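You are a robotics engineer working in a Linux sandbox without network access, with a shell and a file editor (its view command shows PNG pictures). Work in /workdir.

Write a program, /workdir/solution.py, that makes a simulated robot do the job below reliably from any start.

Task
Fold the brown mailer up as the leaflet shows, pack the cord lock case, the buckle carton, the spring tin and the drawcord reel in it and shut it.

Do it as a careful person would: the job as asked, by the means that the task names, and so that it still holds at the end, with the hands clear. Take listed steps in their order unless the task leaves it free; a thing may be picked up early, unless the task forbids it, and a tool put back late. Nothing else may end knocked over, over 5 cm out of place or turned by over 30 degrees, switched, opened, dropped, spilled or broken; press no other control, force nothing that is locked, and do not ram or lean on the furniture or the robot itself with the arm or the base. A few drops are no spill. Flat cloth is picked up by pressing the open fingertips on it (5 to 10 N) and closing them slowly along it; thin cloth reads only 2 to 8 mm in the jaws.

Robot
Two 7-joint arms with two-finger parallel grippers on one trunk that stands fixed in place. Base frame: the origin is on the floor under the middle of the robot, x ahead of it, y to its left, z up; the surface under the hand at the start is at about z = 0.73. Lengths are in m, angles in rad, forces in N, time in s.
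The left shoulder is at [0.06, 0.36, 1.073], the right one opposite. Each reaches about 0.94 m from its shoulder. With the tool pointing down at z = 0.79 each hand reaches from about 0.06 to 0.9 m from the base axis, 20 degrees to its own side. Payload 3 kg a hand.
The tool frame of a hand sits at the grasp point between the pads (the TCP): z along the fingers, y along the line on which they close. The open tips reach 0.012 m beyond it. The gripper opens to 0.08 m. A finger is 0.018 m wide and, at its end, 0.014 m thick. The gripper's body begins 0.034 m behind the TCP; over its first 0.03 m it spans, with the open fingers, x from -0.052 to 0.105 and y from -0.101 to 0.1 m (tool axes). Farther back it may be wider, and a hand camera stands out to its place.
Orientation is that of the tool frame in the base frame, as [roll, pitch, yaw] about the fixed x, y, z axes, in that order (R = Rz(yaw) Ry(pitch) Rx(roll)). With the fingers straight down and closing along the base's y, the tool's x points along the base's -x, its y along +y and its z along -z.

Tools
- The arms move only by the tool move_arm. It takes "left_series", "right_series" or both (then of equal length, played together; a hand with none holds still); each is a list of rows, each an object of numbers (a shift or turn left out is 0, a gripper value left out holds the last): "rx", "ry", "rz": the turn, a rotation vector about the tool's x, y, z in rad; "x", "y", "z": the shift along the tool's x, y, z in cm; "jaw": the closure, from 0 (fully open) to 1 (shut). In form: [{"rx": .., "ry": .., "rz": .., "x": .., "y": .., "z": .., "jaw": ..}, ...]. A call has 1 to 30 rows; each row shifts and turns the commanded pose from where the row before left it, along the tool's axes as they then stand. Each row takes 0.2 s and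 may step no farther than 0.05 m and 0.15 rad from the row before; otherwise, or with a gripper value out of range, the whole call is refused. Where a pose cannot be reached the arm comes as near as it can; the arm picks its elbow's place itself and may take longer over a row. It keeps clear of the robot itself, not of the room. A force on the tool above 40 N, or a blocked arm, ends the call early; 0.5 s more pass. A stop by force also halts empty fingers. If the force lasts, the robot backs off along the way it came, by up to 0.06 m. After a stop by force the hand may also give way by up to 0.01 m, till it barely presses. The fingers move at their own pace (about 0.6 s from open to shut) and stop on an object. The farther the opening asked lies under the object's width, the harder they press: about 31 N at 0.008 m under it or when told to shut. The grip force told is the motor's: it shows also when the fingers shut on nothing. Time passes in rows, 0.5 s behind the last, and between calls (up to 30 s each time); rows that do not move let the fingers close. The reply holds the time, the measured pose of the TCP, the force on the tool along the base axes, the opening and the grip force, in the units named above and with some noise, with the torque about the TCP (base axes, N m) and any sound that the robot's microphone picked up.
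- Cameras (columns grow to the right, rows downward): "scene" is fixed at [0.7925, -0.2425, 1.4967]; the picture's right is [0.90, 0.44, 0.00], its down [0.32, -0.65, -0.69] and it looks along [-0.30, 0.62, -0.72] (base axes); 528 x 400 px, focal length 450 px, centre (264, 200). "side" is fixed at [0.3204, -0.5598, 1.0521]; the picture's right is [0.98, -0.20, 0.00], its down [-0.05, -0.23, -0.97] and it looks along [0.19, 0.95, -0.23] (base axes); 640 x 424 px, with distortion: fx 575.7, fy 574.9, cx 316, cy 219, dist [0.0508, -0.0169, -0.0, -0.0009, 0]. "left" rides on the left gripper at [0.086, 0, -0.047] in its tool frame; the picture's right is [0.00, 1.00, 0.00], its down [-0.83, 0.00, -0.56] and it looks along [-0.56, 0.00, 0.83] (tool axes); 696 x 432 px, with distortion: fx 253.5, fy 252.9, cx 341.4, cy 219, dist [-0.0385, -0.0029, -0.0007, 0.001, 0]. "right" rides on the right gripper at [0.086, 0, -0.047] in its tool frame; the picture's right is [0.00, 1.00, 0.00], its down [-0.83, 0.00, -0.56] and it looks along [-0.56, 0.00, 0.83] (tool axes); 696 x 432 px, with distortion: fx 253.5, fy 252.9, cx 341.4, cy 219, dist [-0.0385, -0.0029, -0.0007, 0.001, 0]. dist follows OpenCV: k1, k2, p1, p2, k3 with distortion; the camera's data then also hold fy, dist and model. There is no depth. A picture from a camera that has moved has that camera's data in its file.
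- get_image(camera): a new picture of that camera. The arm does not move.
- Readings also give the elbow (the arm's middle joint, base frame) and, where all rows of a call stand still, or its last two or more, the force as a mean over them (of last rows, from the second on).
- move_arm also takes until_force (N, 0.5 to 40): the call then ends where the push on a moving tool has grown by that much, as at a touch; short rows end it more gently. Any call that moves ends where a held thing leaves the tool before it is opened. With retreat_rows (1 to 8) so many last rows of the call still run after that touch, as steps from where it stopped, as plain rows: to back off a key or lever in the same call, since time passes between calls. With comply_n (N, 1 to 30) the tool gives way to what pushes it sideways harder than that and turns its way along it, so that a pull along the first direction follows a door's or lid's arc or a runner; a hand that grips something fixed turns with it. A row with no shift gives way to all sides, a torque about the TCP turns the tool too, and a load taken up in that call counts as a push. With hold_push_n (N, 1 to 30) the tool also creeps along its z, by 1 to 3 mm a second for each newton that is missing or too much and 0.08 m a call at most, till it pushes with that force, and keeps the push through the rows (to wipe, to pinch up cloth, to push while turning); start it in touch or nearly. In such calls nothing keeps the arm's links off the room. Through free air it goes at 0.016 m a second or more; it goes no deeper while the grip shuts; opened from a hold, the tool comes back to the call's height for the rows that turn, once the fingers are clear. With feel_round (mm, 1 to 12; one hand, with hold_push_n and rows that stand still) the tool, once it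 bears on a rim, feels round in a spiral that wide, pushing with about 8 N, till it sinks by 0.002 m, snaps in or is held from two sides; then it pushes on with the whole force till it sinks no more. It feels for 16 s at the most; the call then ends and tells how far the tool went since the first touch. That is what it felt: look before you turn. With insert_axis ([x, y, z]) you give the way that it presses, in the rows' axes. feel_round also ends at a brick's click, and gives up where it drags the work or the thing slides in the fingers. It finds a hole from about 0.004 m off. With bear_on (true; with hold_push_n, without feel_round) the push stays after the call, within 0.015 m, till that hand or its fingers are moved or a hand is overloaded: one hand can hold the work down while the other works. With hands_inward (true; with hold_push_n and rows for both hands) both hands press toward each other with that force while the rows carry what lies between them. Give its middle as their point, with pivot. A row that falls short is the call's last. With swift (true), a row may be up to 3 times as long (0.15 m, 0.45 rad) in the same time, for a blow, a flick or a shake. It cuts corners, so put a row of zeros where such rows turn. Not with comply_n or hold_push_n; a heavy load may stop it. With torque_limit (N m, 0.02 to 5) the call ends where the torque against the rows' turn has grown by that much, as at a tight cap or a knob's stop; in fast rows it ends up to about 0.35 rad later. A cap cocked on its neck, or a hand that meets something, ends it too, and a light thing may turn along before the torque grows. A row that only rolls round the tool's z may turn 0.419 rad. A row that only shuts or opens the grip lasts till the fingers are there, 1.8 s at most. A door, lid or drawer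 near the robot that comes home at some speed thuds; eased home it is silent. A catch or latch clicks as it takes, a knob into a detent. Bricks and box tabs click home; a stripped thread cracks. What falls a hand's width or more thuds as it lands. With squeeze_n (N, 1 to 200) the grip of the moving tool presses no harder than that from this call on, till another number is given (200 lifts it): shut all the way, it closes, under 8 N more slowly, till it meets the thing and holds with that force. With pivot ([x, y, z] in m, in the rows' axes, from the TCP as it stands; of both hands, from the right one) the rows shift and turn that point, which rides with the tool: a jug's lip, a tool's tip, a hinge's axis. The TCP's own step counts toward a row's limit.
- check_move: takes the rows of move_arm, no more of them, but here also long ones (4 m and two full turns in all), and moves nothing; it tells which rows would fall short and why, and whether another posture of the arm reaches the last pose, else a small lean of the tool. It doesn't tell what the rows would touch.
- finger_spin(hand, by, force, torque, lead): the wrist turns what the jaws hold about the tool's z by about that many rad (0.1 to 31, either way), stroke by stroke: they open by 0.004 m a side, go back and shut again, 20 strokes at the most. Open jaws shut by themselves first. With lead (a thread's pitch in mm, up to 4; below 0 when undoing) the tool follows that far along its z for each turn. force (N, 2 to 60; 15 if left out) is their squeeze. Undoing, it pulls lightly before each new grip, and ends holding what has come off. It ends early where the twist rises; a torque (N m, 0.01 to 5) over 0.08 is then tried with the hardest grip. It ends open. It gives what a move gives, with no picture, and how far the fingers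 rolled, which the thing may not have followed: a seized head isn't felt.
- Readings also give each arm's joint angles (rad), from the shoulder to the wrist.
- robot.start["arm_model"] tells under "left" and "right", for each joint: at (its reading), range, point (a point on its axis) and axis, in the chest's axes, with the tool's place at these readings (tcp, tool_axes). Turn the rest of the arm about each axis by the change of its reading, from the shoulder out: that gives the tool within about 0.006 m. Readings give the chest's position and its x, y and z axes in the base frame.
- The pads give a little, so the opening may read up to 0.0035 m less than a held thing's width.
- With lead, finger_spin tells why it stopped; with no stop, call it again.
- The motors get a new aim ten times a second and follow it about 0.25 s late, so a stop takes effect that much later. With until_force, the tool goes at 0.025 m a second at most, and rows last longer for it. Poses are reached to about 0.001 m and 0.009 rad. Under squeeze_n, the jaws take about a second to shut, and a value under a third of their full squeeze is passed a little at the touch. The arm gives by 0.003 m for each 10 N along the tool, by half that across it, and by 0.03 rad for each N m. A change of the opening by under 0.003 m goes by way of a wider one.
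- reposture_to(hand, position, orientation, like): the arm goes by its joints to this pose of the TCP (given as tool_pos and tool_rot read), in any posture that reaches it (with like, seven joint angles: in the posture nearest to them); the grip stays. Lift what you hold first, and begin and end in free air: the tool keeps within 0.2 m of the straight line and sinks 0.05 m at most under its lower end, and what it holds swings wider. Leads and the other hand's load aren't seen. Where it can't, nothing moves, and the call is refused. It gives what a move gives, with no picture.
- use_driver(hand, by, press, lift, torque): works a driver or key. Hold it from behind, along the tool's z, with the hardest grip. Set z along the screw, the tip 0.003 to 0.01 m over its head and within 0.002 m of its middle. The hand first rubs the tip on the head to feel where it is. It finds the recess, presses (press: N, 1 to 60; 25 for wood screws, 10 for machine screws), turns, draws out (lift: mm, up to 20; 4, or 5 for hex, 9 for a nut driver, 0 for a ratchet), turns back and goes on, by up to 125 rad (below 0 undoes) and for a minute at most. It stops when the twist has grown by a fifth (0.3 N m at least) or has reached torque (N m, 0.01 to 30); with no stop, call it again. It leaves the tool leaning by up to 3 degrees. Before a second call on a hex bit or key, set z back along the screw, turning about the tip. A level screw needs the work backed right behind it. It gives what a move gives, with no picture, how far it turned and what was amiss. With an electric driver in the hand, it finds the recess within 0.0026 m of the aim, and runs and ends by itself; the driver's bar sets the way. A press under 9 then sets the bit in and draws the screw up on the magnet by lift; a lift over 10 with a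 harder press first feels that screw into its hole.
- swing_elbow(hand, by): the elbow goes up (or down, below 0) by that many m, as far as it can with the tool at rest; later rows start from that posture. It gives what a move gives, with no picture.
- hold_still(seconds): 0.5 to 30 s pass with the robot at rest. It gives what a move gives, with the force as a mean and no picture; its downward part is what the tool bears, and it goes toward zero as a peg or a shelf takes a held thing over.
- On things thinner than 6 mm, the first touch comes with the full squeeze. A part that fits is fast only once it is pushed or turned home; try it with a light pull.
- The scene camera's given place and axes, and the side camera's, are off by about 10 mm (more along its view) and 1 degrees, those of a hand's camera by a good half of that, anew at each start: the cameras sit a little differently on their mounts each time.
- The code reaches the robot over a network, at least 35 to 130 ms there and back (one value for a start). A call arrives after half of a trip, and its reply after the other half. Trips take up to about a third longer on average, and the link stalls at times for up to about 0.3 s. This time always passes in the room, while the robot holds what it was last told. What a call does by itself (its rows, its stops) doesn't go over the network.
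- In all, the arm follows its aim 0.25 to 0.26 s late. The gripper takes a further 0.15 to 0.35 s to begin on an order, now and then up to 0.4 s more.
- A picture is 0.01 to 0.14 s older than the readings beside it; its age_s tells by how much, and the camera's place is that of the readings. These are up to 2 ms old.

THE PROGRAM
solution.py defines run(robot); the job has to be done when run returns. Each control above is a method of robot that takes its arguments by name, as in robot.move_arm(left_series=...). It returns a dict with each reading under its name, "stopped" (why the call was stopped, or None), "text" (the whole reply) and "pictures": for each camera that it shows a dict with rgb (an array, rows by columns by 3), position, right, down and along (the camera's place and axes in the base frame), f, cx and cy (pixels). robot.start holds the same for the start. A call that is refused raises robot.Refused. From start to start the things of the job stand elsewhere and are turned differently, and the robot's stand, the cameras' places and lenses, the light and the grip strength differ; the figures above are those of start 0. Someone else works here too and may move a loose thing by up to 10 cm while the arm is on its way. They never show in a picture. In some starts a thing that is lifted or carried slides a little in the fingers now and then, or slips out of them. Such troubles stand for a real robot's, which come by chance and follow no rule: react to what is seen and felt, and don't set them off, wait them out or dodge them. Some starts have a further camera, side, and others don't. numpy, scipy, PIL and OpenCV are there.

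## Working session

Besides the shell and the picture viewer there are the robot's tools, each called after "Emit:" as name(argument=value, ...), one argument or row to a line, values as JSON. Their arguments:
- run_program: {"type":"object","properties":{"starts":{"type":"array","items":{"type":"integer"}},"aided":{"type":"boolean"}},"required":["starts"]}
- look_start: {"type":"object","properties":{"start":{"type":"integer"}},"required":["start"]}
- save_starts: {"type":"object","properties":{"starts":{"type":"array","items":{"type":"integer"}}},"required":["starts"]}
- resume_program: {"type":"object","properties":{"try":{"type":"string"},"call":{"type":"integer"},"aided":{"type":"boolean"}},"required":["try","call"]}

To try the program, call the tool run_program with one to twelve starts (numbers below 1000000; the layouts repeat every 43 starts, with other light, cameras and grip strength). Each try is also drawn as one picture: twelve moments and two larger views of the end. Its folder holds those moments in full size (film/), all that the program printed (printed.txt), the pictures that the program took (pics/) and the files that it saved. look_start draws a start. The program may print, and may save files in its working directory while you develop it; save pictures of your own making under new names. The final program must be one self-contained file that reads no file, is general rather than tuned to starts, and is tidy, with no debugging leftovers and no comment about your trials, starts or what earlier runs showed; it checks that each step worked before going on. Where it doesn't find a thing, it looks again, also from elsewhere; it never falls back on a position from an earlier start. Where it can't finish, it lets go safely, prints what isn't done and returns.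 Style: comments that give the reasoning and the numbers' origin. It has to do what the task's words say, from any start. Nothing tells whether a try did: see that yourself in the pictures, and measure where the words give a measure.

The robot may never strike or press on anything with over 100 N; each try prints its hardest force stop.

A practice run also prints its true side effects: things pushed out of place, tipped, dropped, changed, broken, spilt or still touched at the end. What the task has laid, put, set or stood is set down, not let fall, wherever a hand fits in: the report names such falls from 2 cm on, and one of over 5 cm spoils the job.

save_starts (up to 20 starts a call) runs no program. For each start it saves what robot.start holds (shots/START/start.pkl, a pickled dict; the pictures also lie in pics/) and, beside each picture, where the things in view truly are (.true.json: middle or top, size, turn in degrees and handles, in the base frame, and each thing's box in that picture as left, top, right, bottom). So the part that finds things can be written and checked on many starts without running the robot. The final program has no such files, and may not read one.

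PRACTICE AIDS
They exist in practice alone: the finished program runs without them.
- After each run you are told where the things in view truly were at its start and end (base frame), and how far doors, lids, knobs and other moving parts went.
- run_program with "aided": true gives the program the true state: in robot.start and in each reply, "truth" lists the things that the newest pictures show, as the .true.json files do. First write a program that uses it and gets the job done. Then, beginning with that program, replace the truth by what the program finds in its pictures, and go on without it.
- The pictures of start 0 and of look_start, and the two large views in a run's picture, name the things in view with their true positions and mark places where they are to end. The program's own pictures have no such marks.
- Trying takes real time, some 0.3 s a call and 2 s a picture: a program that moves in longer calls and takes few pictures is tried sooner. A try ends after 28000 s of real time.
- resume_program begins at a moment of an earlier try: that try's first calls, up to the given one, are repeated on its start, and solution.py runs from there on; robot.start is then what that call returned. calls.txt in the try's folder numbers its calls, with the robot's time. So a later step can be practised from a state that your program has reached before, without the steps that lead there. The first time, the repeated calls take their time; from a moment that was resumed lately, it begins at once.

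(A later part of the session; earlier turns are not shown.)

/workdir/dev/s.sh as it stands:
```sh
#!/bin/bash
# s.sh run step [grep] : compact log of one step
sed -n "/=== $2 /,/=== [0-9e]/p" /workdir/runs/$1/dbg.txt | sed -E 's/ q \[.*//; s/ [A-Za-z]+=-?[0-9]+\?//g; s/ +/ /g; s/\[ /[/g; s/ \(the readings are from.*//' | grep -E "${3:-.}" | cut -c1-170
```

```bash
cd /workdir; ls; wc -l src/*; cat src/g_fold.py
```

```text
__pycache__
bak
dev
pics
runs
shots
solution.py
src
start0
  181 src/a_geo.py
  184 src/b_see.py
  137 src/c_find.py
  372 src/d_arm.py
  204 src/e_bot.py
  221 src/f_items.py
  698 src/g_fold.py
   45 src/h_run.py
 2042 total


# ---------------------------------------------------------------- raising the front and back walls
# A crease springs back: bent to an angle, it comes to rest at about 0.6 of what that angle has over 14 degrees.
# So whatever has to stay up by itself is bent well beyond its place. Waypoints are in the mailer's frame.

def turned_round(way):
    """The same waypoints with the camera on the other side of the fingers."""
    return [(w[0], w[1] @ np.diag([-1.0, -1.0, 1.0]), *w[2:]) for w in way]


def variants():
    """The ways of doing a thing from either side, with the camera either way round."""
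    return [lambda way, side=side, turn=turn: turn(on_side(side, way)) for side in (1, -1) for turn in (list, turned_round)]


# The corners of the shut fingertips' end, in the tool frame.
TIP_CORNERS = np.array([(x, y, TIP) for x in (-9, 9) for y in (-13.5, 13.5)])


def wedge(turn, roll, tilt, y, z):
    """The shut fingertips before the front wall, with their foremost corner at y and their lowest at z."""
    R = rot(X, tilt) @ rot(Y, roll) @ rot(Z, turn) @ down(-Y)
    corners = TIP_CORNERS @ R.T
    return vec(35, y - corners[:, 1].max(), z - corners[:, 2].min()), R, 0


def under_front(angle, reach):
    """The leaning fingertips' foremost corner on the front wall's outside, at this reach from its crease."""
    return wedge(0, 0, 25, -55.5 - reach * cos(angle) - HALF_CARD * sin(angle), reach * sin(angle) - 7.6)


WRIGGLE = [wedge(*w) for w in ((-8, 5, 3, -109.5, 0), (-8, 11, 5, -109, 0), (0, 11, 6, -109, 0), (8, 11, 7, -108.5, 0),
                               (8, 8, 15, -107.5, 0), (8, 4, 24, -105, 0), (4, 0, 25, -102, 3))]


def lift_edge(bot, hand, variant):
    """The fingertips are too blunt to slip under card that lies flat. So one is pressed against the edge (at
    y = -113) and carries it up by friction as the hand rolls; the hand then swivels the other in below it."""
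    bot.go(hand, variant([wedge(-8, 0, 2, -121, 4)]), step=8)
    bot.go(hand, variant([wedge(-8, 0, 2, -120, 0)] * 2 + [wedge(-8, 0, 2, -109.5, 0)]), step=2, again=0)
    # Where the edge is as seen, it holds the hand back by 3 mm; the rest is what the look was off by.
    off = 0
    while off < 6 and bot.short(hand)[1] + 3 > 1.2:
        bot.shift(hand, 2 * Y, step=2, again=0)
        off += 2
    off += bot.short(hand)[1] + 3
    bot.go(hand, variant([moved(w, y=off) for w in WRIGGLE]), step=1.5, turn=0.035, again=0)
    # The edge may stay caught on the fingertips' corner. So it is only lifted till it will rest 30 mm high.
    bot.go(hand, variant([under_front(a, np.interp(a, [20, 35, 65], [49, 48, 52])) for a in range(20, 66, 5)]), step=6)
    bot.go(hand, variant([under_front(*p) for p in ((45, 52), (25, 54), (18, 70))]), step=12)


def raise_front(bot):
    """One hand holds the blank down; the other works its fingertips under the front wall and pushes it over."""
    rest = bot.state.get('front', 0)
    if rest > 44:
        return
    push = [under_front(14, 68)] + [under_front(a, 42) for a in range(22, 108, 5)]
    work = [wedge(-8, 0, 2, -124, 20), *WRIGGLE, push[8], push[-1], under_front(30, 85)]
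    # The holding fingertips touch at z = 18, behind the rising wall. Out of line with the push, they let the blank swivel.
    holds = [(abs(x - 35) / 14, [(vec(x, y, z), lean(away, tilt) @ down(camera * away), 78) for z in (50, 23, 14)])
             for x, y, away in ((35, 40, Y), (35, 72, X), (35, 72, -X), (0, 40, Y), (75, 72, X), (-5, 72, -X), (-40, 72, -X), (-75, 72, -X))
             for tilt, camera in ((25, 1), (25, -1), (38, -1))]
    options = []
    for worker in OTHER:
        bot.set_frame(worker, bot.state)
        options += [(*bot.plan(worker, variant(work)), worker, variant) for variant in variants()]
    least, best = UNREACHABLE, None
    for q, cost, worker, variant in sorted(options, key=lambda option: option[1]):
        for swivel, hold in holds:
            if cost + swivel < least:
                swept = bot.arm[worker].balls(q)
                total = cost + swivel + bot.plan(OTHER[worker], variant(hold), None, swept)[1]
                if total < least:
                    least, best = total, (worker, variant, variant(hold), swept)
    if not best:
        raise Trouble('the front wall is out of reach')
    worker, variant, hold, swept = best
    holder = OTHER[worker]
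    bot.approach(holder, hold, swept)
    bot.holding[holder] = 'base'
    bot.go(holder, hold[1:2], step=15)
    bot.go(holder, hold[2:], step=4)
    bot.press(holder, 28)
    # Leaning, it has pushed the blank along; drawn back a little, it is ready to take the other hand's push.
    bot.shift(holder, -1.5 * Y)
    bot.approach(worker, variant(work))
    bot.expect({'front': max(rest, 20)})
    if rest < 22:
        lift_edge(bot, worker, variant)
    bot.go(worker, variant(push), step=7)
    bot.wait(3)
    bot.go(worker, variant(push[:1:-3] + work[-1:]), step=15)
    bot.rise(worker)
    bot.check(worker, {'front': (55, 44, 80)})
    bot.park(worker)
    bot.release(holder)
    bot.rise(holder)


def front_grip(angle, lift=0, opening=None, up=50, x=63, tilt=25):
    """The jaws on the front wall, which stands at this angle; the hand leans outward along the wall."""
    Q = rot(X, 90 - angle)
    return vec(x, -55.5, HALF_CARD + lift) + Q @ Z * up, Q @ lean(X, tilt) @ down(X), opening


def rocked(state, way):
    """Waypoints on the front wall, where the lid's weight has rocked the base up about the back crease."""
    Q, hinge = rot(X, -state.get('base', 0)), vec(0, 55.5, HALF_CARD)
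    return [(hinge + Q @ (p - hinge), Q @ R, opening) for p, R, opening in way]


def pinch(bot, hand, way, kind, leave_room=None):
    """Comes in along the way's first two waypoints and shuts the jaws on the card."""
    bot.approach(hand, way, leave_room)
    bot.holding[hand] = kind
    bot.go(hand, way[1:2], step=15)
    bot.grip(hand, 0)
    still_pinched(bot, hand)


def still_pinched(bot, hand):
    if not 1.5 < bot.width(hand) < 8:
        raise Trouble(f'the {hand} hand has no hold of the {bot.holding[hand]}')


def carry_places(start, goal, step=20):
    """The places that the blank passes, turning about its middle (y = 80), which goes straight."""
    def middle(place):
        return vec(place['x'] - 80 * sin(place['yaw']), place['y'] + 80 * cos(place['yaw']))

    turn = wrap(goal['yaw'] - start['yaw'])
    places = []
    for share in np.linspace(0, 1, 2 + int(max(distance(start, goal), 4 * abs(turn)) / step)):
        (x, y), yaw = middle(start) + share * (middle(goal) - middle(start)), start['yaw'] + share * turn
        places.append({'x': x + 80 * sin(yaw), 'y': y - 80 * cos(yaw), 'yaw': yaw})
    return places


def bring(bot, goal):
    """Carries the mailer to the goal by its front wall, in two goes where one arm cannot turn it so far."""
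    def way_of(hand, variant, tilt, places):
        angle = max(64, bot.state['front'])
        # Lifted by 45 mm it clears what lies about; the tuck's end trails on the table.
        grips = variant([front_grip(a, lift, w, up, 58, tilt) for a, lift, w, up in
                         ((angle, 0, 44, 95), (angle, 0, 44, 49), (max(angle, 70), 45, 0, 49), (max(angle, 70), 0, 0, 49))])
        way = rocked(bot.state, grips[:2])
        for place, grip in [(place, grips[2]) for place in places] + [(places[-1], grips[3])]:
            R = rot(Z, place['yaw'])
            way.append(bot.to_frame(hand, (vec(place['x'], place['y'], TABLE) + R @ grip[0], R @ grip[1])))
        return way

    for _ in range(3):
        if near(bot.state, goal, bot.leeway, 0.3 * bot.leeway):
            return
        for hand in OTHER:
            bot.release(hand)
            bot.set_frame(hand, bot.state)
        whole = carry_places(bot.state, goal, 60)
        options = []
        for penalty, places in ((0, whole), (8, whole[:len(whole) // 2 + 1])):
            options += [(bot.plan(hand, way_of(hand, variant, tilt, places))[1] + penalty, hand, variant, tilt, places)
                        for hand in OTHER for variant in variants() for tilt in (0, 25)]
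            cost, *best = min(options, key=lambda option: option[0])
            if cost < 8:
                break
        hand, places = best[0], best[-1]
        pinch(bot, hand, way_of(*best), 'front wall')
        way = way_of(*best)
        bot.go(hand, way[2:-1], step=20, turn=0.1)
        bot.go(hand, way[-1:], step=12)
        bot.expect(places[-1])
        bot.release(hand)
        bot.rise(hand)
        bot.look([hand], {'front': 15})
    if not near(bot.state, goal, 20, 6):
        raise Trouble('the mailer is not at the place of work')


def tip_up_base(bot):
    """The back wall has no free edge to get under. So the lid is held down and the base is swung up about the
    back crease by the front wall; laid down again, it leaves the lid standing off the table."""
    def grip(angle, opening=None, up=48):
        return front_grip(angle, 0, opening, up, 55, 0)

    def tipped(angle):
        # The front wall leans back meanwhile, so that the hand can stay nearly upright.
        return moved(grip(angle + np.interp(angle, [0, 25, 65], [72, 50, 30])), y=111 * (1 - cos(angle)), z=111 * sin(angle))

    if bot.state.get('back', 0) > 12 and bot.state['front'] > 62:
        return
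    bring(bot, bot.first_place)
    angle = max(64, bot.state['front'])
    hold = [(vec(*p), lean(-X, 25) @ down(-X), 70) for p in
            ((-64, 165, 40), (-64, 165, 22), (-64, 165, 12), (-64, 165, 32), (-194, 165, 82), (-194, 125, 182))]
    work = rocked(bot.state, [grip(angle, 44, 95), grip(angle)]) + [tipped(25), tipped(50), tipped(65), grip(125)]
    bot.set_frame('right', bot.state)
    bot.approach('left', hold, bot.sweep('right', work))
    bot.holding['left'] = 'lid'
    bot.go('left', hold[1:2])
    bot.go('left', hold[2:3] * 2, step=4)
    pinch(bot, 'right', work, 'front wall')
    bot.expect({'base': 14, 'back': 14, 'lid': 5})
    bot.go('right', [tipped(a) for a in [*range(0, 65, 5), *range(65, 29, -5)]], step=12)
    bot.go('left', hold[3:])
    del bot.holding['left']
    bot.go('right', [tipped(a) for a in range(25, -1, -5)], step=12)
    still_pinched(bot, 'right')
    bot.go('right', [grip(a) for a in [*range(79, 126, 7), 125]])
    bot.wait(4)
    bot.go('right', [grip(a) for a in range(121, 71, -7)])
    bot.release('right')
    bot.rise('right')
    bot.check('right', {'front': (70, 62, 85), 'back': (18, 10, 40), 'base': (16, -5, 40)})


def raise_back(bot):
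    """The left hand's fingers get under the tuck's end and push lid and back wall over; the right holds a flap down."""
    def push(angle, reach, tilt, up=0):
        """The fingers' side, `up` mm from their end, at this reach from the back crease."""
        point = vec(np.interp(angle, [70, 110], [40, -45]), 55.5 + reach * cos(angle), reach * sin(angle))
        return touching(point, lean(Y, tilt) @ down(-Y), (9, 0, TIP - up), 0)

    def under_tuck(angle):
        # The tuck's end (217 mm out) is let slide down the fingers: friction then helps to lift it and cannot jam it.
        return push(angle, 217, np.interp(angle, [20, 60], [15, 33]), np.interp(angle - rest, [0, 8, 40], [30, 22, 15]))

    if bot.state['back'] > 65:
        return
    bring(bot, bot.first_place)
    # The holding hand stands clear of the wing's sweep, and upright, so that its camera passes over low things.
    hold = [(vec(188, 0, z), down(X), 80) for z in (55, 19, 12)]
    bot.approach('right', hold)
    bot.holding['right'] = 'flap'
    bot.go('right', hold[1:2], step=12)
    bot.go('right', hold[2:], step=4)
    bot.press('right', 22)
    bot.expect({'base': 0})
    rest = bot.state['back'] + 0.73 * bot.state.get('lid', 0)
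    under = [moved(under_tuck(rest), y=20, z=40), moved(under_tuck(rest), y=10)] + [under_tuck(a) for a in np.arange(rest + 8, 62, 8)]
    # Pushed there, the lid's crease bears 0.7 of the back crease's load and bends by 10 degrees without giving. Nearer
    # in it would bear less, but on the way the fingertips catch in the tuck's crease (166 mm out) and buckle the lid.
    over = [push(a, np.interp(a, [70, 80], [195, 188]), np.interp(a, [120, 140], [35, 25])) for a in (*range(70, 131, 10), 139)]
    bot.approach('left', under + over)
    bot.go('left', under[1:] + over[:-1], step=20)
    bot.go('left', over[-1:], step=8)
    bot.wait(12)
    bot.expect({'back': 74})
    bot.go('left', over[::-1] + [push(55, 215, 20)], step=30)
    bot.rise('left')
    bot.release('right')
    bot.rise('right')
    bot.check('right', {'back': (76, 65, 90), 'lid': (4, -8, 14)})


# ---------------------------------------------------------------- ears and side walls
# Waypoints are written for the right side and mirrored for the left.

def lid_grip(hand, angle, lift=0, opening=None, out=0, bend=0):
    """The jaws on the lid's upper corner, the back wall standing at this angle."""
    Q, way_in = rot(X, angle + bend), unit([-1, -1, 0])
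    crease = vec(0, 55.5, HALF_CARD + lift) + rot(X, angle) @ Y * 58
    return on_side(SIDE[hand], [(crease + Q @ (vec(74, 99.5, 0) - out * way_in), Q @ axes(way_in, -Z), opening)])[0]


def hold_lid(bot, hand):
    """Takes the lid's corner, where the hand is out of the other's way, slides the mailer to the place of work
    and presses it down."""
    if bot.holding.get(hand) == 'lid':
        return
    if not near(bot.state, bot.place, 200, 15):
        bring(bot, bot.place)
    angle, bend = bot.state['back'], bot.state.get('lid', 0)
    bot.set_frame(hand, bot.state)
    way = [lid_grip(hand, angle, 0, 60, 70, bend), lid_grip(hand, angle, bend=bend)]
    shift = rot(Z, -bot.state['yaw']) @ vec(bot.place['x'] - bot.state['x'], bot.place['y'] - bot.state['y'], 0)
    pinch(bot, hand, way + [moved(lid_grip(hand, *p), *shift) for p in ((92, 0), (70, 85))], 'lid')
    if not near(bot.state, bot.place, 0.75 * bot.leeway, 0.2 * bot.leeway):
        bot.release(OTHER[hand])
        bot.set_frame(hand, bot.place)
        bot.go(hand, [lid_grip(hand, angle, 2, bend=bend)], step=15, turn=0.05)
        bot.expect(bot.place)
    bot.go(hand, [lid_grip(hand, angle, -4, bend=bend)], step=2)
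    bot.go(hand, [lid_grip(hand, 82, -4)], step=6)
    bot.expect({'back': 82, 'lid': 0})


def back_ear_start(angle):
    """The rear finger's pad behind the back ear; the open jaws then reach round it."""
    out = rot(Z, -0.6 * max(angle, 0)) @ X
    opening = np.interp(angle, [10, 50], [44, 26])
    point = vec(90, 59, 32) + rot(Z, -angle) @ vec(35, HALF_CARD, 0)
    return touching(point, lean(out, 22) @ down(out), (-9, -opening / 2, TIP), opening)


def back_ear_push(angle):
    """The inner finger of the open hand against the back ear, 38 mm from its crease."""
< truncated lines 318-400 >
...       # What is held aloft is set down before it is let go of.
        bot.go(holder, [holder_at(0)], step=12, again=0)
        raise
    bot.go(hand, on_side(side, up), step=12)
    bot.wait(2)
    bot.go(hand, on_side(side, up[::-2] + [moved(up[0], 30)]), step=30)
    bot.rise(hand)
    bot.check(hand, {f'{hand} outer wall': (46, 30, 70)})
    still_pinched(bot, holder)


def prepare_side(bot, hand):
    """Folds in the ears of this hand's side, and leaves the side flap resting half raised."""
    holder = OTHER[hand]
    if bot.state.get(f'{hand} outer wall', 0) > 28:
        return
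    hold_lid(bot, holder)
    fold_ears(bot, hand)
    raise_flap(bot, hand)
    # If the lid has slid in the jaws, it is taken anew for the next step.
    if np.abs(bot.to_frame(holder, (vec(bot.state['x'], bot.state['y'], TABLE), np.eye(3)))[0]).max() > 5:
        bot.release(holder)


# ---------------------------------------------------------------- rolling the side walls in

def straddle(pad, z, opening, y=-12):
    """The jaws across the side wall, the inner pad at x = pad and the fingertips at z."""
    return vec(pad + opening / 2, y, z + TIP), down(-Y), opening


def corner_grip(x, y, z, opening, turn, tilt=0, roll=0):
    """The jaws aslant across the front corner, given by the outer finger's pad."""
    out, along = rot(Z, -turn) @ X, rot(Z, -turn) @ Y
    return touching(vec(x, y, z), lean(out, tilt) @ lean(-along, roll) @ down(-along), (0, -opening / 2, TIP), opening)


def flap_upright(bot, hand):
    """Waypoints from beside the resting flap till it stands nearly upright, with the hand turning meanwhile."""
    # The ears press the flap down as their walls are set upright. At 14 degrees the fingertips graze the table.
    angle = bot.state[f'{hand} outer wall']
    angle = 14 if angle < 36 else min(angle - 13, 50)
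    # While the hand is low it leans little, so that its camera passes over the items.
    ramp = [flap_ramp(a, np.interp(a, [14, 25, 45], [12, 25, 35])) for a in np.linspace(angle, 60, 5)]
    return [moved(ramp[0], 25, 0, 40), moved(ramp[0], 25)] + ramp + [flap_peg(135, 91, 35, 30, -25)]


def wall_angles(hand, *angles):
    return dict(zip((f'{hand} outer wall', f'{hand} wall top', f'{hand} inner wall'), angles))


def is_curled(bot, hand):
    """Whether the flap has been rolled before and has sprung back."""
    return wrap(bot.state.get(f'{hand} wall top', 0) + bot.state.get(f'{hand} inner wall', 0) - 90) > -20


def push_curled(bot, hand, y):
    """The outer finger pushes a curled flap upright; the inner one then comes over its end and presses it down."""
    way = [straddle(*p, y) for p in ((76, 90, 80), (76, 30, 80), (48, 40, 80), (30, 48, 80), (17, 52, 80),
                                     (47, 52, 50), (47, 44, 50), (47, 35, 50))]
    bot.approach(hand, on_side(SIDE[hand], way))
    bot.go(hand, on_side(SIDE[hand], way[1:5]), step=10)
    bot.go(hand, on_side(SIDE[hand], way[5:6] * 4 + way[6:]), step=5)


def set_front(bot, hand, angle, tilt):
    """Pinches the front wall, if it is not held yet, and presses it down at this angle."""
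    if bot.holding.get(hand) != 'front wall':
        way = [front_grip(bot.state['front'], 0, opening, up, 68, tilt) for opening, up in ((50, 100), (None, 50))]
        pinch(bot, hand, on_side(SIDE[hand], way), 'front wall')
    bot.go(hand, on_side(SIDE[hand], [front_grip(angle, -3.5, x=68, tilt=tilt)] * 2), step=2)
    bot.expect({'front': min(angle, 89)})


def seat_wall(bot, hand, y):
    """Closes the jaws on the doubled wall and presses its top down with the palm till both tabs click home."""
    def both_pads(z, opening, x=90):
        return straddle(x - opening / 2, z, opening, y)

    def go(way, **options):
        bot.go(hand, on_side(SIDE[hand], way), **options)

    bot.clicks = 0
    go([straddle(*p, y) for p in ((52, 33, 45), (57, 28, 40), (62, 24, 35), (67, 22, 30), (72, 22, 24), (78, 22, 18))], step=4)
    go([both_pads(20, 14, 88)] * 2, step=6)
    # The wall is three cards thick, 9.4 mm. A hard grip would pry its top up.
    bot.holding[hand] = 'side wall'
    bot.grip(hand, 0, squeeze=10)
    if bot.width(hand) > 20:
        raise Trouble(f'the {hand} inner wall is jammed')
    if bot.width(hand) < 6:
        bot.expect(wall_angles(hand, 18, 30, 0))
        raise Trouble(f'the {hand} flap has slipped past the finger')
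    if bot.holding[OTHER[hand]] == 'lid':
        # The front ear props the wall's top up unless the front wall is upright. The back ear is now
        # clamped in the doubled wall, so the other hand is free to change over.
        bot.expect({**wall_angles(hand, 90, 85, 95), 'front': 83, 'back': 87, 'lid': 3})
        try:
            set_front(bot, OTHER[hand], 90, 27)
        except (Trouble, bot.robot.Refused):
            bot.release(OTHER[hand])
            set_front(bot, OTHER[hand], 90, 21)
    # The tabs slip into their slots only while the wall is held loosely.
    for light in (9, 7, 4):
        bot.grip(hand, light)
        go([both_pads(12, light)], step=3)
        go([both_pads(9, light)] * 2, step=3)
        go([both_pads(9, 14)] * 3)
        go([straddle(70, 9, 30, y)] * 2 + [straddle(70, 25, 30, y)])
        if bot.clicks >= 2:
            break
        go([both_pads(20, 14, 88)] * 2, step=6)
        bot.grip(hand, 0)
    bot.park(OTHER[hand])
    bot.release(hand)
    bot.rise(hand)
    # Where clicks were missed, the look has to tell.
    if bot.clicks < 2:
        bot.check(hand, wall_angles(hand, (90, 80, 100), (86, 60, 120), (94, 60, 130)))
    bot.settle({**wall_angles(hand, 90, 88, 92), f'{hand} front ear': 90, f'{hand} back ear': 90})
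    bot.look([hand])


def roll_wall(bot, hand, fold, y):
    """Lets fold() put the flap over the ears, then seats it. Let go of too soon, a flap springs back curled."""
    try:
        if is_curled(bot, hand):
            push_curled(bot, hand, y)
        else:
            fold(bot)
        seat_wall(bot, hand, y)
    except Trouble:
        if is_curled(bot, hand):
            bot.expect({**wall_angles(hand, 42, 52, 62), **({'front': 68, 'back': 70} if hand == 'right' else {})})
        raise


def fold_right_flap(bot):
    """The ears fit under the wall's top only if the front and back walls stand upright. The left hand sets the
    back wall so; the right catches the front wall with its outer finger while the inner one folds the flap over."""
    up = flap_upright(bot, 'right') + [flap_peg(*p) for p in ((128, 93, 35, 60, -25), (120, 94, 32, 90, -28),
                                                              (107, 95, 26, 110, -30), (95, 96, 18, 125, -34))]
    catch = [corner_grip(120, -78, 76, 56, 55, 20, 4)] + [
        corner_grip(*p, 66, 70, 23, 12) for p in ((110, -90, 68), (100, -92, 58), (92, -90, 49), (92, -74, 49), (92, -54.5, 49))]
    fold = [corner_grip(*p) for p in ((93, -54, 48, 64, 60, 18, 12), (94, -53.5, 47, 60, 50, 11, 12), (95, -52.5, 43, 56, 43, 4, 8))]
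    square = [corner_grip(*p) for p in ((97, -53, 42, 54, 25), (98, -50, 42, 52, 10), (98, -40, 40, 50, 0), (97, -22, 35, 50, 0))]
    bot.approach('right', up + catch + fold + square)
    bot.go('right', up[1:] + catch[:2], step=11)
    bot.go('left', [lid_grip('left', 92, -6, bend=-1)], step=8)
    bot.go('right', catch[2:], step=8)
    bot.expect(wall_angles('right', 90, 90, 30))
    bot.go('right', fold, step=5, turn=0.08)
    bot.go('right', square, step=6, turn=0.1)


def fold_left_flap(bot):
    """The outer finger pushes the flap over, the inner one draws its end down inside."""
    up = flap_upright(bot, 'left') + [flap_peg(*p) for p in ((128, 93, 35, 60, -20), (120, 94, 32, 90, -12),
                                                             (107, 95, 26, 90, -12), (95, 96, 18, 90, -12))]
    over = [straddle(*p) for p in ((90, 98, 50), (72, 88, 50), (60, 76, 50), (50, 63, 55))]
    inside = [straddle(*p) for p in ((48, 50, 55), (47, 44, 50), (47, 35, 50))]
    bot.approach('left', on_side(-1, up + over + inside))
    # Till the flap is up, the front wall is drawn outward: upright, its ear would dig into the flap and jam it.
    set_front(bot, 'right', 84, 25)
    bot.go('left', on_side(-1, up[1:]), step=12)
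    set_front(bot, 'right', 90, 25)
    bot.expect(wall_angles('left', 90, 90, 30))
    bot.go('left', on_side(-1, over), step=8)
    bot.go('left', on_side(-1, inside), step=5)


def roll_right(bot):
    if 'right inner wall' not in bot.settled:
        hold_lid(bot, 'left')
        if is_curled(bot, 'right'):
            bot.go('left', [lid_grip('left', 92, -6, bend=-1)], step=8)
            bot.expect({'back': 87, 'lid': 3})
        roll_wall(bot, 'right', fold_right_flap, -22)


def roll_left(bot):
    """The right wall now keeps the back wall up."""
    if 'left inner wall' not in bot.settled:
        bot.release('left')
        bring(bot, bot.place)
        set_front(bot, 'right', 90, 25)
        roll_wall(bot, 'left', fold_left_flap, -12)
    bot.settle({'front': 89, 'base': 0})


# ---------------------------------------------------------------- shutting the lid

def sideways(tilt=75):
    return lean(X, tilt) @ down(-X)


def hold_ledge(bot, hand):
    """Lays both fingers on a side wall's top (61 mm high) and presses with about 20 N. They spread as wide as
    that side's wing allows, so that the mailer cannot swivel."""
    y, opening = (-1, 76) if f'{hand} wing' in bot.settled else (-17, 50)

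    def ledge(z):
        return touching(vec(91, y, 61 + z), sideways(79), (-9, 0, TIP), opening)

    if bot.holding.get(hand) == 'ledge':
        return
    way = on_side(SIDE[hand], [moved(ledge(30), 50), ledge(12), ledge(0), ledge(-8)])
    bot.approach(hand, way)
    bot.holding[hand] = 'ledge'
    bot.go(hand, way[1:3], step=25)
    bot.go(hand, way[3:] * 2, step=3)


def turn_tuck(bot, most, lid_rest):
    """The left hand pinches the tuck and turns it about its crease, while the lid gives way backward."""
    def grip(lid, tuck, out=0, opening=None):
        R, Q = lean(X, 55) @ down(-X), rot(X, lid + tuck)
        return vec(0, 55.5, 59.5) + rot(X, lid) @ Z * 107.6 + Q @ (vec(62, 0, 35) - out * R[:, 2]), Q @ R, opening

    hold_ledge(bot, 'right')
    start = bot.state['back'] + bot.state['lid'] - 90, bot.state.get('tuck', 0)
    bent, rest = (-12, most), (lid_rest - 5, 50)
    pinch(bot, 'left', on_side(-1, [grip(*start, 50, 50), grip(*start), grip(*bent), grip(*rest, 60)]), 'tuck')
    bot.go('left', on_side(-1, [grip(*angles) for angles in
                                [*np.linspace(start, bent, 12), *[bent] * 4, *np.linspace(bent, rest, 7)]]))
    bot.grip('left', 24)
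    bot.go('left', on_side(-1, [grip(*rest, 60)]))
    del bot.holding['left']
    bot.rise('left')
    bot.expect({'lid': lid_rest})
    bot.check('left', {'tuck': (46, 30, 70)})


def bend_tuck(bot):
    if bot.state.get('tuck', 0) < 30:
        bring(bot, bot.place)
        turn_tuck(bot, 100, 4)


def bend_wing(bot, hand):
    """A finger pushes the wing round from behind; the jaws then squeeze it flat on the lid, so that it rests at 93."""
    def push(angle):
        opening, reach = np.interp(angle, [30, 70, 90, 135], [10, 40, 40, 28]), np.interp(angle, [60, 90, 135], [40, 27, 32])
        # The front finger pushes first, with its outer face; from 90 degrees on it pulls with its pad.
        spot = (9, -opening / 2 - np.interp(angle, [70, 90], [13.5, 0]), TIP)
        return touching(vec(82, 55.5, 120) + rot(Z, -angle) @ vec(reach, HALF_CARD, 0), sideways(), spot, opening)

    def go(way, **options):
        bot.go(hand, on_side(SIDE[hand], way), **options)

    if bot.state.get(f'{hand} wing', 0) > 84:
        return
    bring(bot, bot.place)
    hold_ledge(bot, OTHER[hand])
    behind = moved(push(-12), y=22)
    bot.approach(hand, on_side(SIDE[hand], [moved(behind, 40), behind, push(50), push(135)]))
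    go([behind])
    go([push(a) for a in range(0, 91, 10)], step=8)
    go([push(a) for a in range(99, 136, 9)], step=6)
    (x, _, z), R, _ = moved(push(135), -3)
    go([(vec(x, 51, z), R, 18), (vec(x, 53, z), R, 10)])
    go([(vec(x, 54, z), R, 3)] * 6)
    go([(vec(x, 45, z), R, 50)] * 3 + [(vec(x + 90, 45, z), R, 50)])
    bot.rise(hand)
    bot.check(hand, {f'{hand} wing': (95, 84, 115)})
    bot.settle({f'{hand} wing': 95})


def shut_lid(bot):
    """The right hand's open jaws stand like a roof over the lid's front edge: the front finger bends the tuck
    in, then the rear one presses the lid down till the tuck is behind the front wall."""
    def on_lid(slope):
        point = vec(68, 55.5, 59.5) + rot(X, -slope) @ vec(0, -90, HALF_CARD)
        return touching(point, sideways(), (-9, -13.5, TIP), 0)

    def roof(slope, tuck, tilt, opening):
        """The front pad on the tuck, 30 mm from its crease. The back wall gives way by 3 mm."""
        point = vec(0, 58.5, 59.5) + rot(X, -slope) @ (-107.6 * Y + rot(X, tuck) @ vec(0, -30, HALF_CARD))
        return touching(point, lean(-Y, tilt) @ down(X), (0, opening / 2, TIP), opening)

    def flat(y, z):
        """Upright, given by the rear pad."""
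        return touching(vec(0, y, z), down(X), (0, -25, TIP), 50)

    if bot.state['lid'] < 18:
        bring(bot, bot.place)
    hold_ledge(bot, 'left')
    bot.release('right')
    if bot.state['lid'] < 18:
        # The lid is first pushed down from behind, so that it rests leaning forward.
        bot.approach('right', [moved(on_lid(98), 60), on_lid(98), on_lid(30)])
        bot.go('right', [on_lid(98)])
        bot.go('right', [on_lid(a) for a in range(90, 29, -5)], step=10)
        bot.go('right', [on_lid(a) for a in range(40, 71, 10)] + [moved(on_lid(70), 40, 0, 30)])
        bot.expect({'lid': 27})
    slope, tuck = 180 - bot.state['back'] - bot.state['lid'], bot.state['tuck']
    if slope > 20:
        # The rear finger keeps well off the lid at first: it would catch in the tuck's crease.
        low = max(slope - 12, 35)
        bend = [roof(*r) for r in np.linspace((slope, tuck, 0, 60), (low, 104, 0, 56), 7)]
        # Opened by 42 mm and tipped by 46 degrees less the lid's slope, the jaws have both fingertips on the card.
        lower = [roof(s, 106, 46 - s, 42) for s in np.linspace(low, 20, 7)]
        bot.approach('right', [moved(bend[0], z=30)] + bend + lower)
        bot.go('right', bend + lower, step=4, turn=0.06)
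        # The rear finger keeps the lid down while the front one rises clear of the front wall.
        _, y, z = lower[-1][0] + lower[-1][1] @ vec(0, -21, TIP)
        bot.go('right', [flat(y, z - 3), flat(y - 5, 68)], step=4, turn=0.06)
    else:
        bot.approach('right', [flat(-30, 110), flat(-30, 60)])
    bot.go('right', [flat(-30, 59.5)] * 2, step=4)
    bot.wait(2)
    bot.rise('right')
    bot.release('left')
    bot.rise('left')
    bot.expect({'lid': 180 - bot.state['back'], 'tuck': 90})
    bot.look_from_both_sides()
    if abs(bot.state['back'] + bot.state['lid'] - 180) > 10:
        raise Trouble('the lid has not stayed shut')
```

```bash
cd /workdir; sed -n 305,405p src/g_fold.py; dev/s.sh 064_start25 6 | head -60
```

```text
def fold_back_ear(bot, hand):
    """Bends the ear to 145 degrees, so that it rests at 73. The wing above it leaves no room for a pinch."""
    start, push = back_ear_start, back_ear_push
    parts = [([moved(start(-12), 45, 0, 30), moved(start(-12), 30), start(-12)], 45),
             ([start(a) for a in range(0, 81, 10)], 10),
             ([start(a) for a in (60, 40, 20)] + [moved(start(20), 40, -10, 10), moved(start(20), 60, -20, 60),
                                                  moved(push(28), 35, -10, 50), moved(push(28), 30)], 45),
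             ([push(a) for a in range(28, 149, 10)], 10),
             ([push(a) for a in range(138, 57, -20)] + [moved(push(58), 20), moved(push(58), 20, -10, 48)], 45)]
    bot.approach(hand, on_side(SIDE[hand], [w for way, _ in parts for w in way[::2]]))
    for way, step in parts:
        bot.go(hand, on_side(SIDE[hand], way), step=step)


def fold_front_ear(bot, hand):
    """Pinches the ear and turns it about its crease. A push would tip the front wall in and dig the ear into the flap."""
    def grip(angle, opening=None):
        turn = rot(X, 6) @ rot(Z, angle)  # the front wall is kept at 84 degrees, so that the ear rises as it turns
        return vec(90, -55.5, HALF_CARD) + turn @ vec(35, 0, 36), turn @ down(X), opening

    def way(turn):
        rest = bot.state.get(f'{hand} front ear', 0)
        astride = moved(grip(rest, 40), y=4 - 38 * cos(bot.state['front']))
        return turn(on_side(SIDE[hand], [moved(astride, z=55), astride]
                            + [grip(a) for a in [*np.arange(rest, 142, 8), 142, 142, *range(134, 77, -8)]]
                            + [grip(76, 24)] * 3 + [moved(grip(76), z=55)]))

    bot.set_frame(hand, bot.state)
    turn = min((list, turned_round), key=lambda turn: bot.plan(hand, way(turn)[::3], bot.balls(OTHER[hand]))[1])
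    pinch(bot, hand, way(turn), 'front ear')
    bot.go(hand, way(turn)[2:])
    del bot.holding[hand]


def fold_ears(bot, hand):
    for ear, fold in ((f'{hand} back ear', fold_back_ear), (f'{hand} front ear', fold_front_ear)):
        if ear not in bot.settled:
            fold(bot, hand)
            bot.rise(hand)
            bot.check(hand, {ear: (73, 55, 180)})
            bot.settle({ear: 73})


def flap_ramp(angle, tilt, y=-28):
    """The side of the shut fingers, 22 mm from their end, under the tip of the side flap (122 mm long)."""
    tip = vec(93.4, y, HALF_CARD) + rot(Y, -angle) @ vec(122, 0, -HALF_CARD)
    return touching(tip, lean(X, tilt) @ down(X), (-9, 0, TIP - 22), 0)


def flap_peg(x, z, tilt, turn, y):
    """The shut fingertips with their innermost corner at x and z."""
    R = lean(X, tilt) @ down(rot(Z, -turn) @ X)
    corner = min(TIP_CORNERS @ R.T, key=lambda corner: corner[0])
    return vec(x - corner[0], y, z - corner[2]), R, 0


def raise_flap(bot, hand):
    """The other hand lifts the mailer by 85 mm; this one gets under the side flap, which rises on it as the
    mailer comes down again, and pushes it upright."""
    def holder_at(lift):
        # Aloft, the back wall is let lean back, or the base would hang down.
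        return lid_grip(holder, np.interp(lift, [0, 40], [78, 70]), lift)

    holder, side = OTHER[hand], SIDE[hand]
    lifts = vec(85, 80, 73, 65, 55, 45, 35, 25, 15, 7, 0, -3.5)
    heights = np.maximum(0, 0.92 * lifts)
    ramp = [moved(flap_ramp(np.degrees(np.arcsin((heights[0] - z) / 122)), 29, -15), 3, 0, z) for z in heights]
    under = [moved(ramp[0], 28, 0, 40), moved(ramp[0], 28), ramp[0]]
    up = [flap_ramp(a, 35) for a in (44, 50, 56)] + [flap_peg(95 + 98 * cos(a), HALF_CARD + 98 * sin(a), 35, 0, -28)
                                                    for a in range(64, 95, 6)]
    bot.approach(hand, on_side(side, [moved(under[0], z=30)] + under + ramp[::3] + up[::2]))
    bot.go(holder, [holder_at(z) for z in (3, 20, 85)], step=20, turn=0.1)
    try:
        bot.go(hand, on_side(side, under), step=18)
        bot.together({holder: [holder_at(z) for z in lifts], hand: on_side(side, ramp)}, step=12)
    except Trouble:
        # What is held aloft is set down before it is let go of.
        bot.go(holder, [holder_at(0)], step=12, again=0)
        raise
    bot.go(hand, on_side(side, up), step=12)
    bot.wait(2)
    bot.go(hand, on_side(side, up[::-2] + [moved(up[0], 30)]), step=30)
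    bot.rise(hand)
    bot.check(hand, {f'{hand} outer wall': (46, 30, 70)})
    still_pinched(bot, holder)


def prepare_side(bot, hand):
    """Folds in the ears of this hand's side, and leaves the side flap resting half raised."""
    holder = OTHER[hand]
    if bot.state.get(f'{hand} outer wall', 0) > 28:
        return
    hold_lid(bot, holder)
    fold_ears(bot, hand)
    raise_flap(bot, hand)
    # If the lid has slid in the jaws, it is taken anew for the next step.
    if np.abs(bot.to_frame(holder, (vec(bot.state['x'], bot.state['y'], TABLE), np.eye(3)))[0]).max() > 5:
        bot.release(holder)


# ---------------------------------------------------------------- rolling the side walls in
[126] === 6 folding in the right ears t=269 real 480
[127] swing l cost 1.1 [0.2 0. -0.1 2.2 0. 0.9 1.8] DIFFERS [0.1 0. 0.1 2.2 0. 0.9 1.8]
[128] LOOK l 0.97 err(-0.5,1.0) 0.5 F62(-8) lfe73(+6)
[129] approach:971 l [-123 104 202] e [-0.6 0.7 1.4] F [-0.4 -0.5 -0.1] w 59.6 | B=72 L=4 lO=45 lbe=74 M(0,-1,1) y-0 t0
[130] pinch:1407 l [-74 94 154] e [1.4 -1. -0.3] F [-0.5 0.4 -1.2] w 59.6 | B=72 L=4 lO=45 lbe=74 M(0,-1,1) y-0 t0
[131] pinch:1408 l [-74 94 154] e [1.2 -1.1 -0. ] F [-1. 0.4 1.1] w 2.6 | B=72 L=5 lO=45 lbe=74 M(0,-1,2) y-0 t0
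[132] hold_lid:1573 l [-74 94 150] e [0.8 0.9 3.4] F [0.1 1.5 9.5] w 2.6 | B=71 L=7 lO=45 lbe=74 M(0,-1,2) y-0 t1
[133] hold_lid:1574 l [-74 77 153] e [-0.1 1.2 3.5] F [2. 2.9 8.2] w 2.6 | B=79 L=4 lfe=68 lO=42 lbe=74 M(0,-1,2) y1 t0
[134] swing:853 r [120 104 299] e [0.6 0.4 0.6] F [-0.1 0.7 -0.3] w 50.6 | B=79 L=3 lfe=68 lO=41 lbe=74 M(0,-1,2) y1 t0
[135] swing r cost 5.0 [-0.7 0.7 1.5 2. -0.7 1.2 -0.5] 
[136] LOOK r 1.00 err(0.7,1.0) -0.4 F66(-5) lfe73(+6) lO44(+3)
[137] approach:971 r [182 46 70] e [-0.5 -1.4 0.7] F [-0.1 0. -1.1] w 44.2 | L=3 lbe=74 M(-1,-1,2) y0 t0
[138] fold_back_ear:1605 r [137 46 40] e [-0.9 -1.1 0.3] F [0.1 0.4 -0.2] w 44.2 | L=3 lbe=74 M(-1,-1,2) y0 t0
[139] fold_back_ear:1605 r [97 6 40] e [-0.3 0. 0.4] F [1.5 0.2 0. ] w 26.3 | rbe=77 B=79 L=3 M(-2,-2,2) y-1 t0
[140] STOP stopped in row 21 (right hand): the force on the tool passed its limit at 40 N
[141] after_stop:736 l [-74 77 153] e [-0. 0.6 3. ] F [-1.5 1.1 8. ] w 2.6 | rbe=37 L=5 lbe=74 M(-1,-4,2) y1 t0
[142] after_stop:737 r [207 49 42] e [-1.1 -1.2 10.8] F [2. -5.5 24.3] w 80.1 | rbe=37 L=5 lbe=74 M(-2,-3,1) y0 t0
[142] fold_back_ear:1605 r [207 49 42] e [-1.1 -1.2 10.8] F [2. -5.5 24.3] w 80.1 | rbe=37 L=5 lbe=74 M(-2,-3,1) y0 t0
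[143] fold_back_ear:1605 r [112 25 42] e [0.2 -0.8 -0.1] F [0.7 -0.2 -0.1] w 79.6 | rbe=145 B=77 L=5 M(-2,-3,2) y-1 t0
[144] fold_back_ear:1605 r [188 20 90] e [0.9 0.4 -1.2] F [-1.4 1. -1. ] w 79.7 | rbe=73 L=5 lbe=74 M(-2,-3,1) y0 t0
[145] fold_ears:1632 r [188 20 298] e [1.4 -1.3 -1.9] F [1. -0.1 0.2] w 79.7 | B=77 L=6 lfe=68 lO=40 lbe=74 M(-2,-3,2) y0 t0
[146] LOOK r 1.00 err(1.4,-1.0) -0.2 F65(-5) lfe73(+6) lO44(+4) rbe63(-10)
[147] swing r cost 1.3 [1.8 -0.1 -1. 2.3 -0.1 0.9 -0.7] 
[148] LOOK r 0.99 err(1.0,-0.1) -0.3 F66(-5) lfe73(+6) lO44(+4)
[149] approach:971 r [125 -71 92] e [0.8 0.7 -0.2] F [0.3 -0.1 -0.3] w 39.8 | rbe=73 L=6 F=65 lbe=74 M(-1,0,2) y0 t0
[150] pinch:1407 r [125 -71 37] e [-0. 1.1 0.5] F [-1. 0.6 0.4] w 39.8 | rbe=73 L=6 F=65 lbe=74 M(-1,0,1) y0 t0
[151] pinch:1408 r [125 -71 37] e [-0.6 1.7 2.1] F [-0.1 1.4 3.8] w 2.5 | rbe=73 L=9 F=83 lbe=74 M(-1,-8,1) y-1 t0
[153] fold_front_ear:1624 r [98 -25 96] e [0.6 0.3 0.2] F [-0.5 0.4 0.1] w 23.6 | rbe=73 rfe=68 L=7 F=71 M(-1,-2,2) y0 t0
[154] fold_ears:1632 r [98 -25 298] e [2. 1.1 0.2] F [-0.1 -0.3 -0.8] w 23.6 | B=76 L=6 lfe=68 lO=34 lbe=74 M(-1,-2,2) y0 t0
[155] LOOK r 0.96 err(0.8,0.5) -0.2 lfe73(+5) rfe71(+3)
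[156] swing r cost 3.0 [0.3 -0.2 0.3 2.4 0.1 0.9 -1.1] 
[157] LOOK r 0.99 err(1.6,-0.0) -0.3 lfe73(+5) rfe73(+5)
[158] approach:971 r [250 -15 135] e [0.4 -2.2 2.1] F [-0.7 -0.9 0. ] w 0.0 | B=76 L=6 lbe=74 M(-2,-0,2) y0 t0
[159] raise_flap:1665 l [-74 109 235] e [0. -0.2 -0.6] F [-0.8 0.9 -0.1] w 2.6 | rfe=68 B=68 lbe=74 M(-1,-1,86) y1 t1
[160] raise_flap:1667 r [222 -15 65] e [0.7 -0.9 -0.4] F [0. 0. -0.2] w 0.0 | rfe=68 B=68 lbe=74 M(-1,6,86) y0 t1
[161] raise_flap:1668 l [-74 88 152] e [0.5 2.1 2.7] F [-2.2 1.1 5.4] w 2.6 | rbe=73 rP=11 rO=27 rI=10 rfe=68 lbe=74 M(-1,-1,2) y-0 t0
[161] raise_flap:1668 r [194 -15 66] e [0.2 0.1 0.2] F [1.3 -0.1 -0.9] w 0.0 | rbe=73 rP=11 rO=27 rI=10 rfe=68 lbe=74 M(-2,5,2) y-1 t0
[162] raise_flap:1673 r [103 -28 104] e [0.2 -0.9 0.7] F [0.5 0.5 0.5] w 0.0 | rbe=88 rP=7 rO=86 rI=6 rfe=88 L=4 lbe=74 M(-4,-1,2) y-2 t0
[164] raise_flap:1675 r [214 -28 72] e [0.7 -0. -0.9] F [-0.2 0.8 0.4] w 0.0 | rbe=73 rO=45 rfe=68 L=5 lbe=74 M(-2,-1,1) y-1 t0
[165] raise_flap:1676 r [214 -28 297] e [-0.8 0.1 0.2] F [0.5 0.8 0.6] w 0.0 | B=72 L=6 lfe=68 lO=35 lbe=74 M(-2,-1,2) y-1 t0
[166] LOOK r 1.00 err(1.3,0.5) -0.2 F65(-6) lfe73(+6) rfe73(+5) rO47(+2)
[167] release:987 l [-116 97 209] e [0.4 -0.5 1.1] F [-0.2 0.4 -0.2] w 50.0 | B=72 L=4 lfe=68 lO=35 lbe=74 M(0,-6,1) y-0 t0
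[167] === 7 rolling in the right wall t=355 real 647
```

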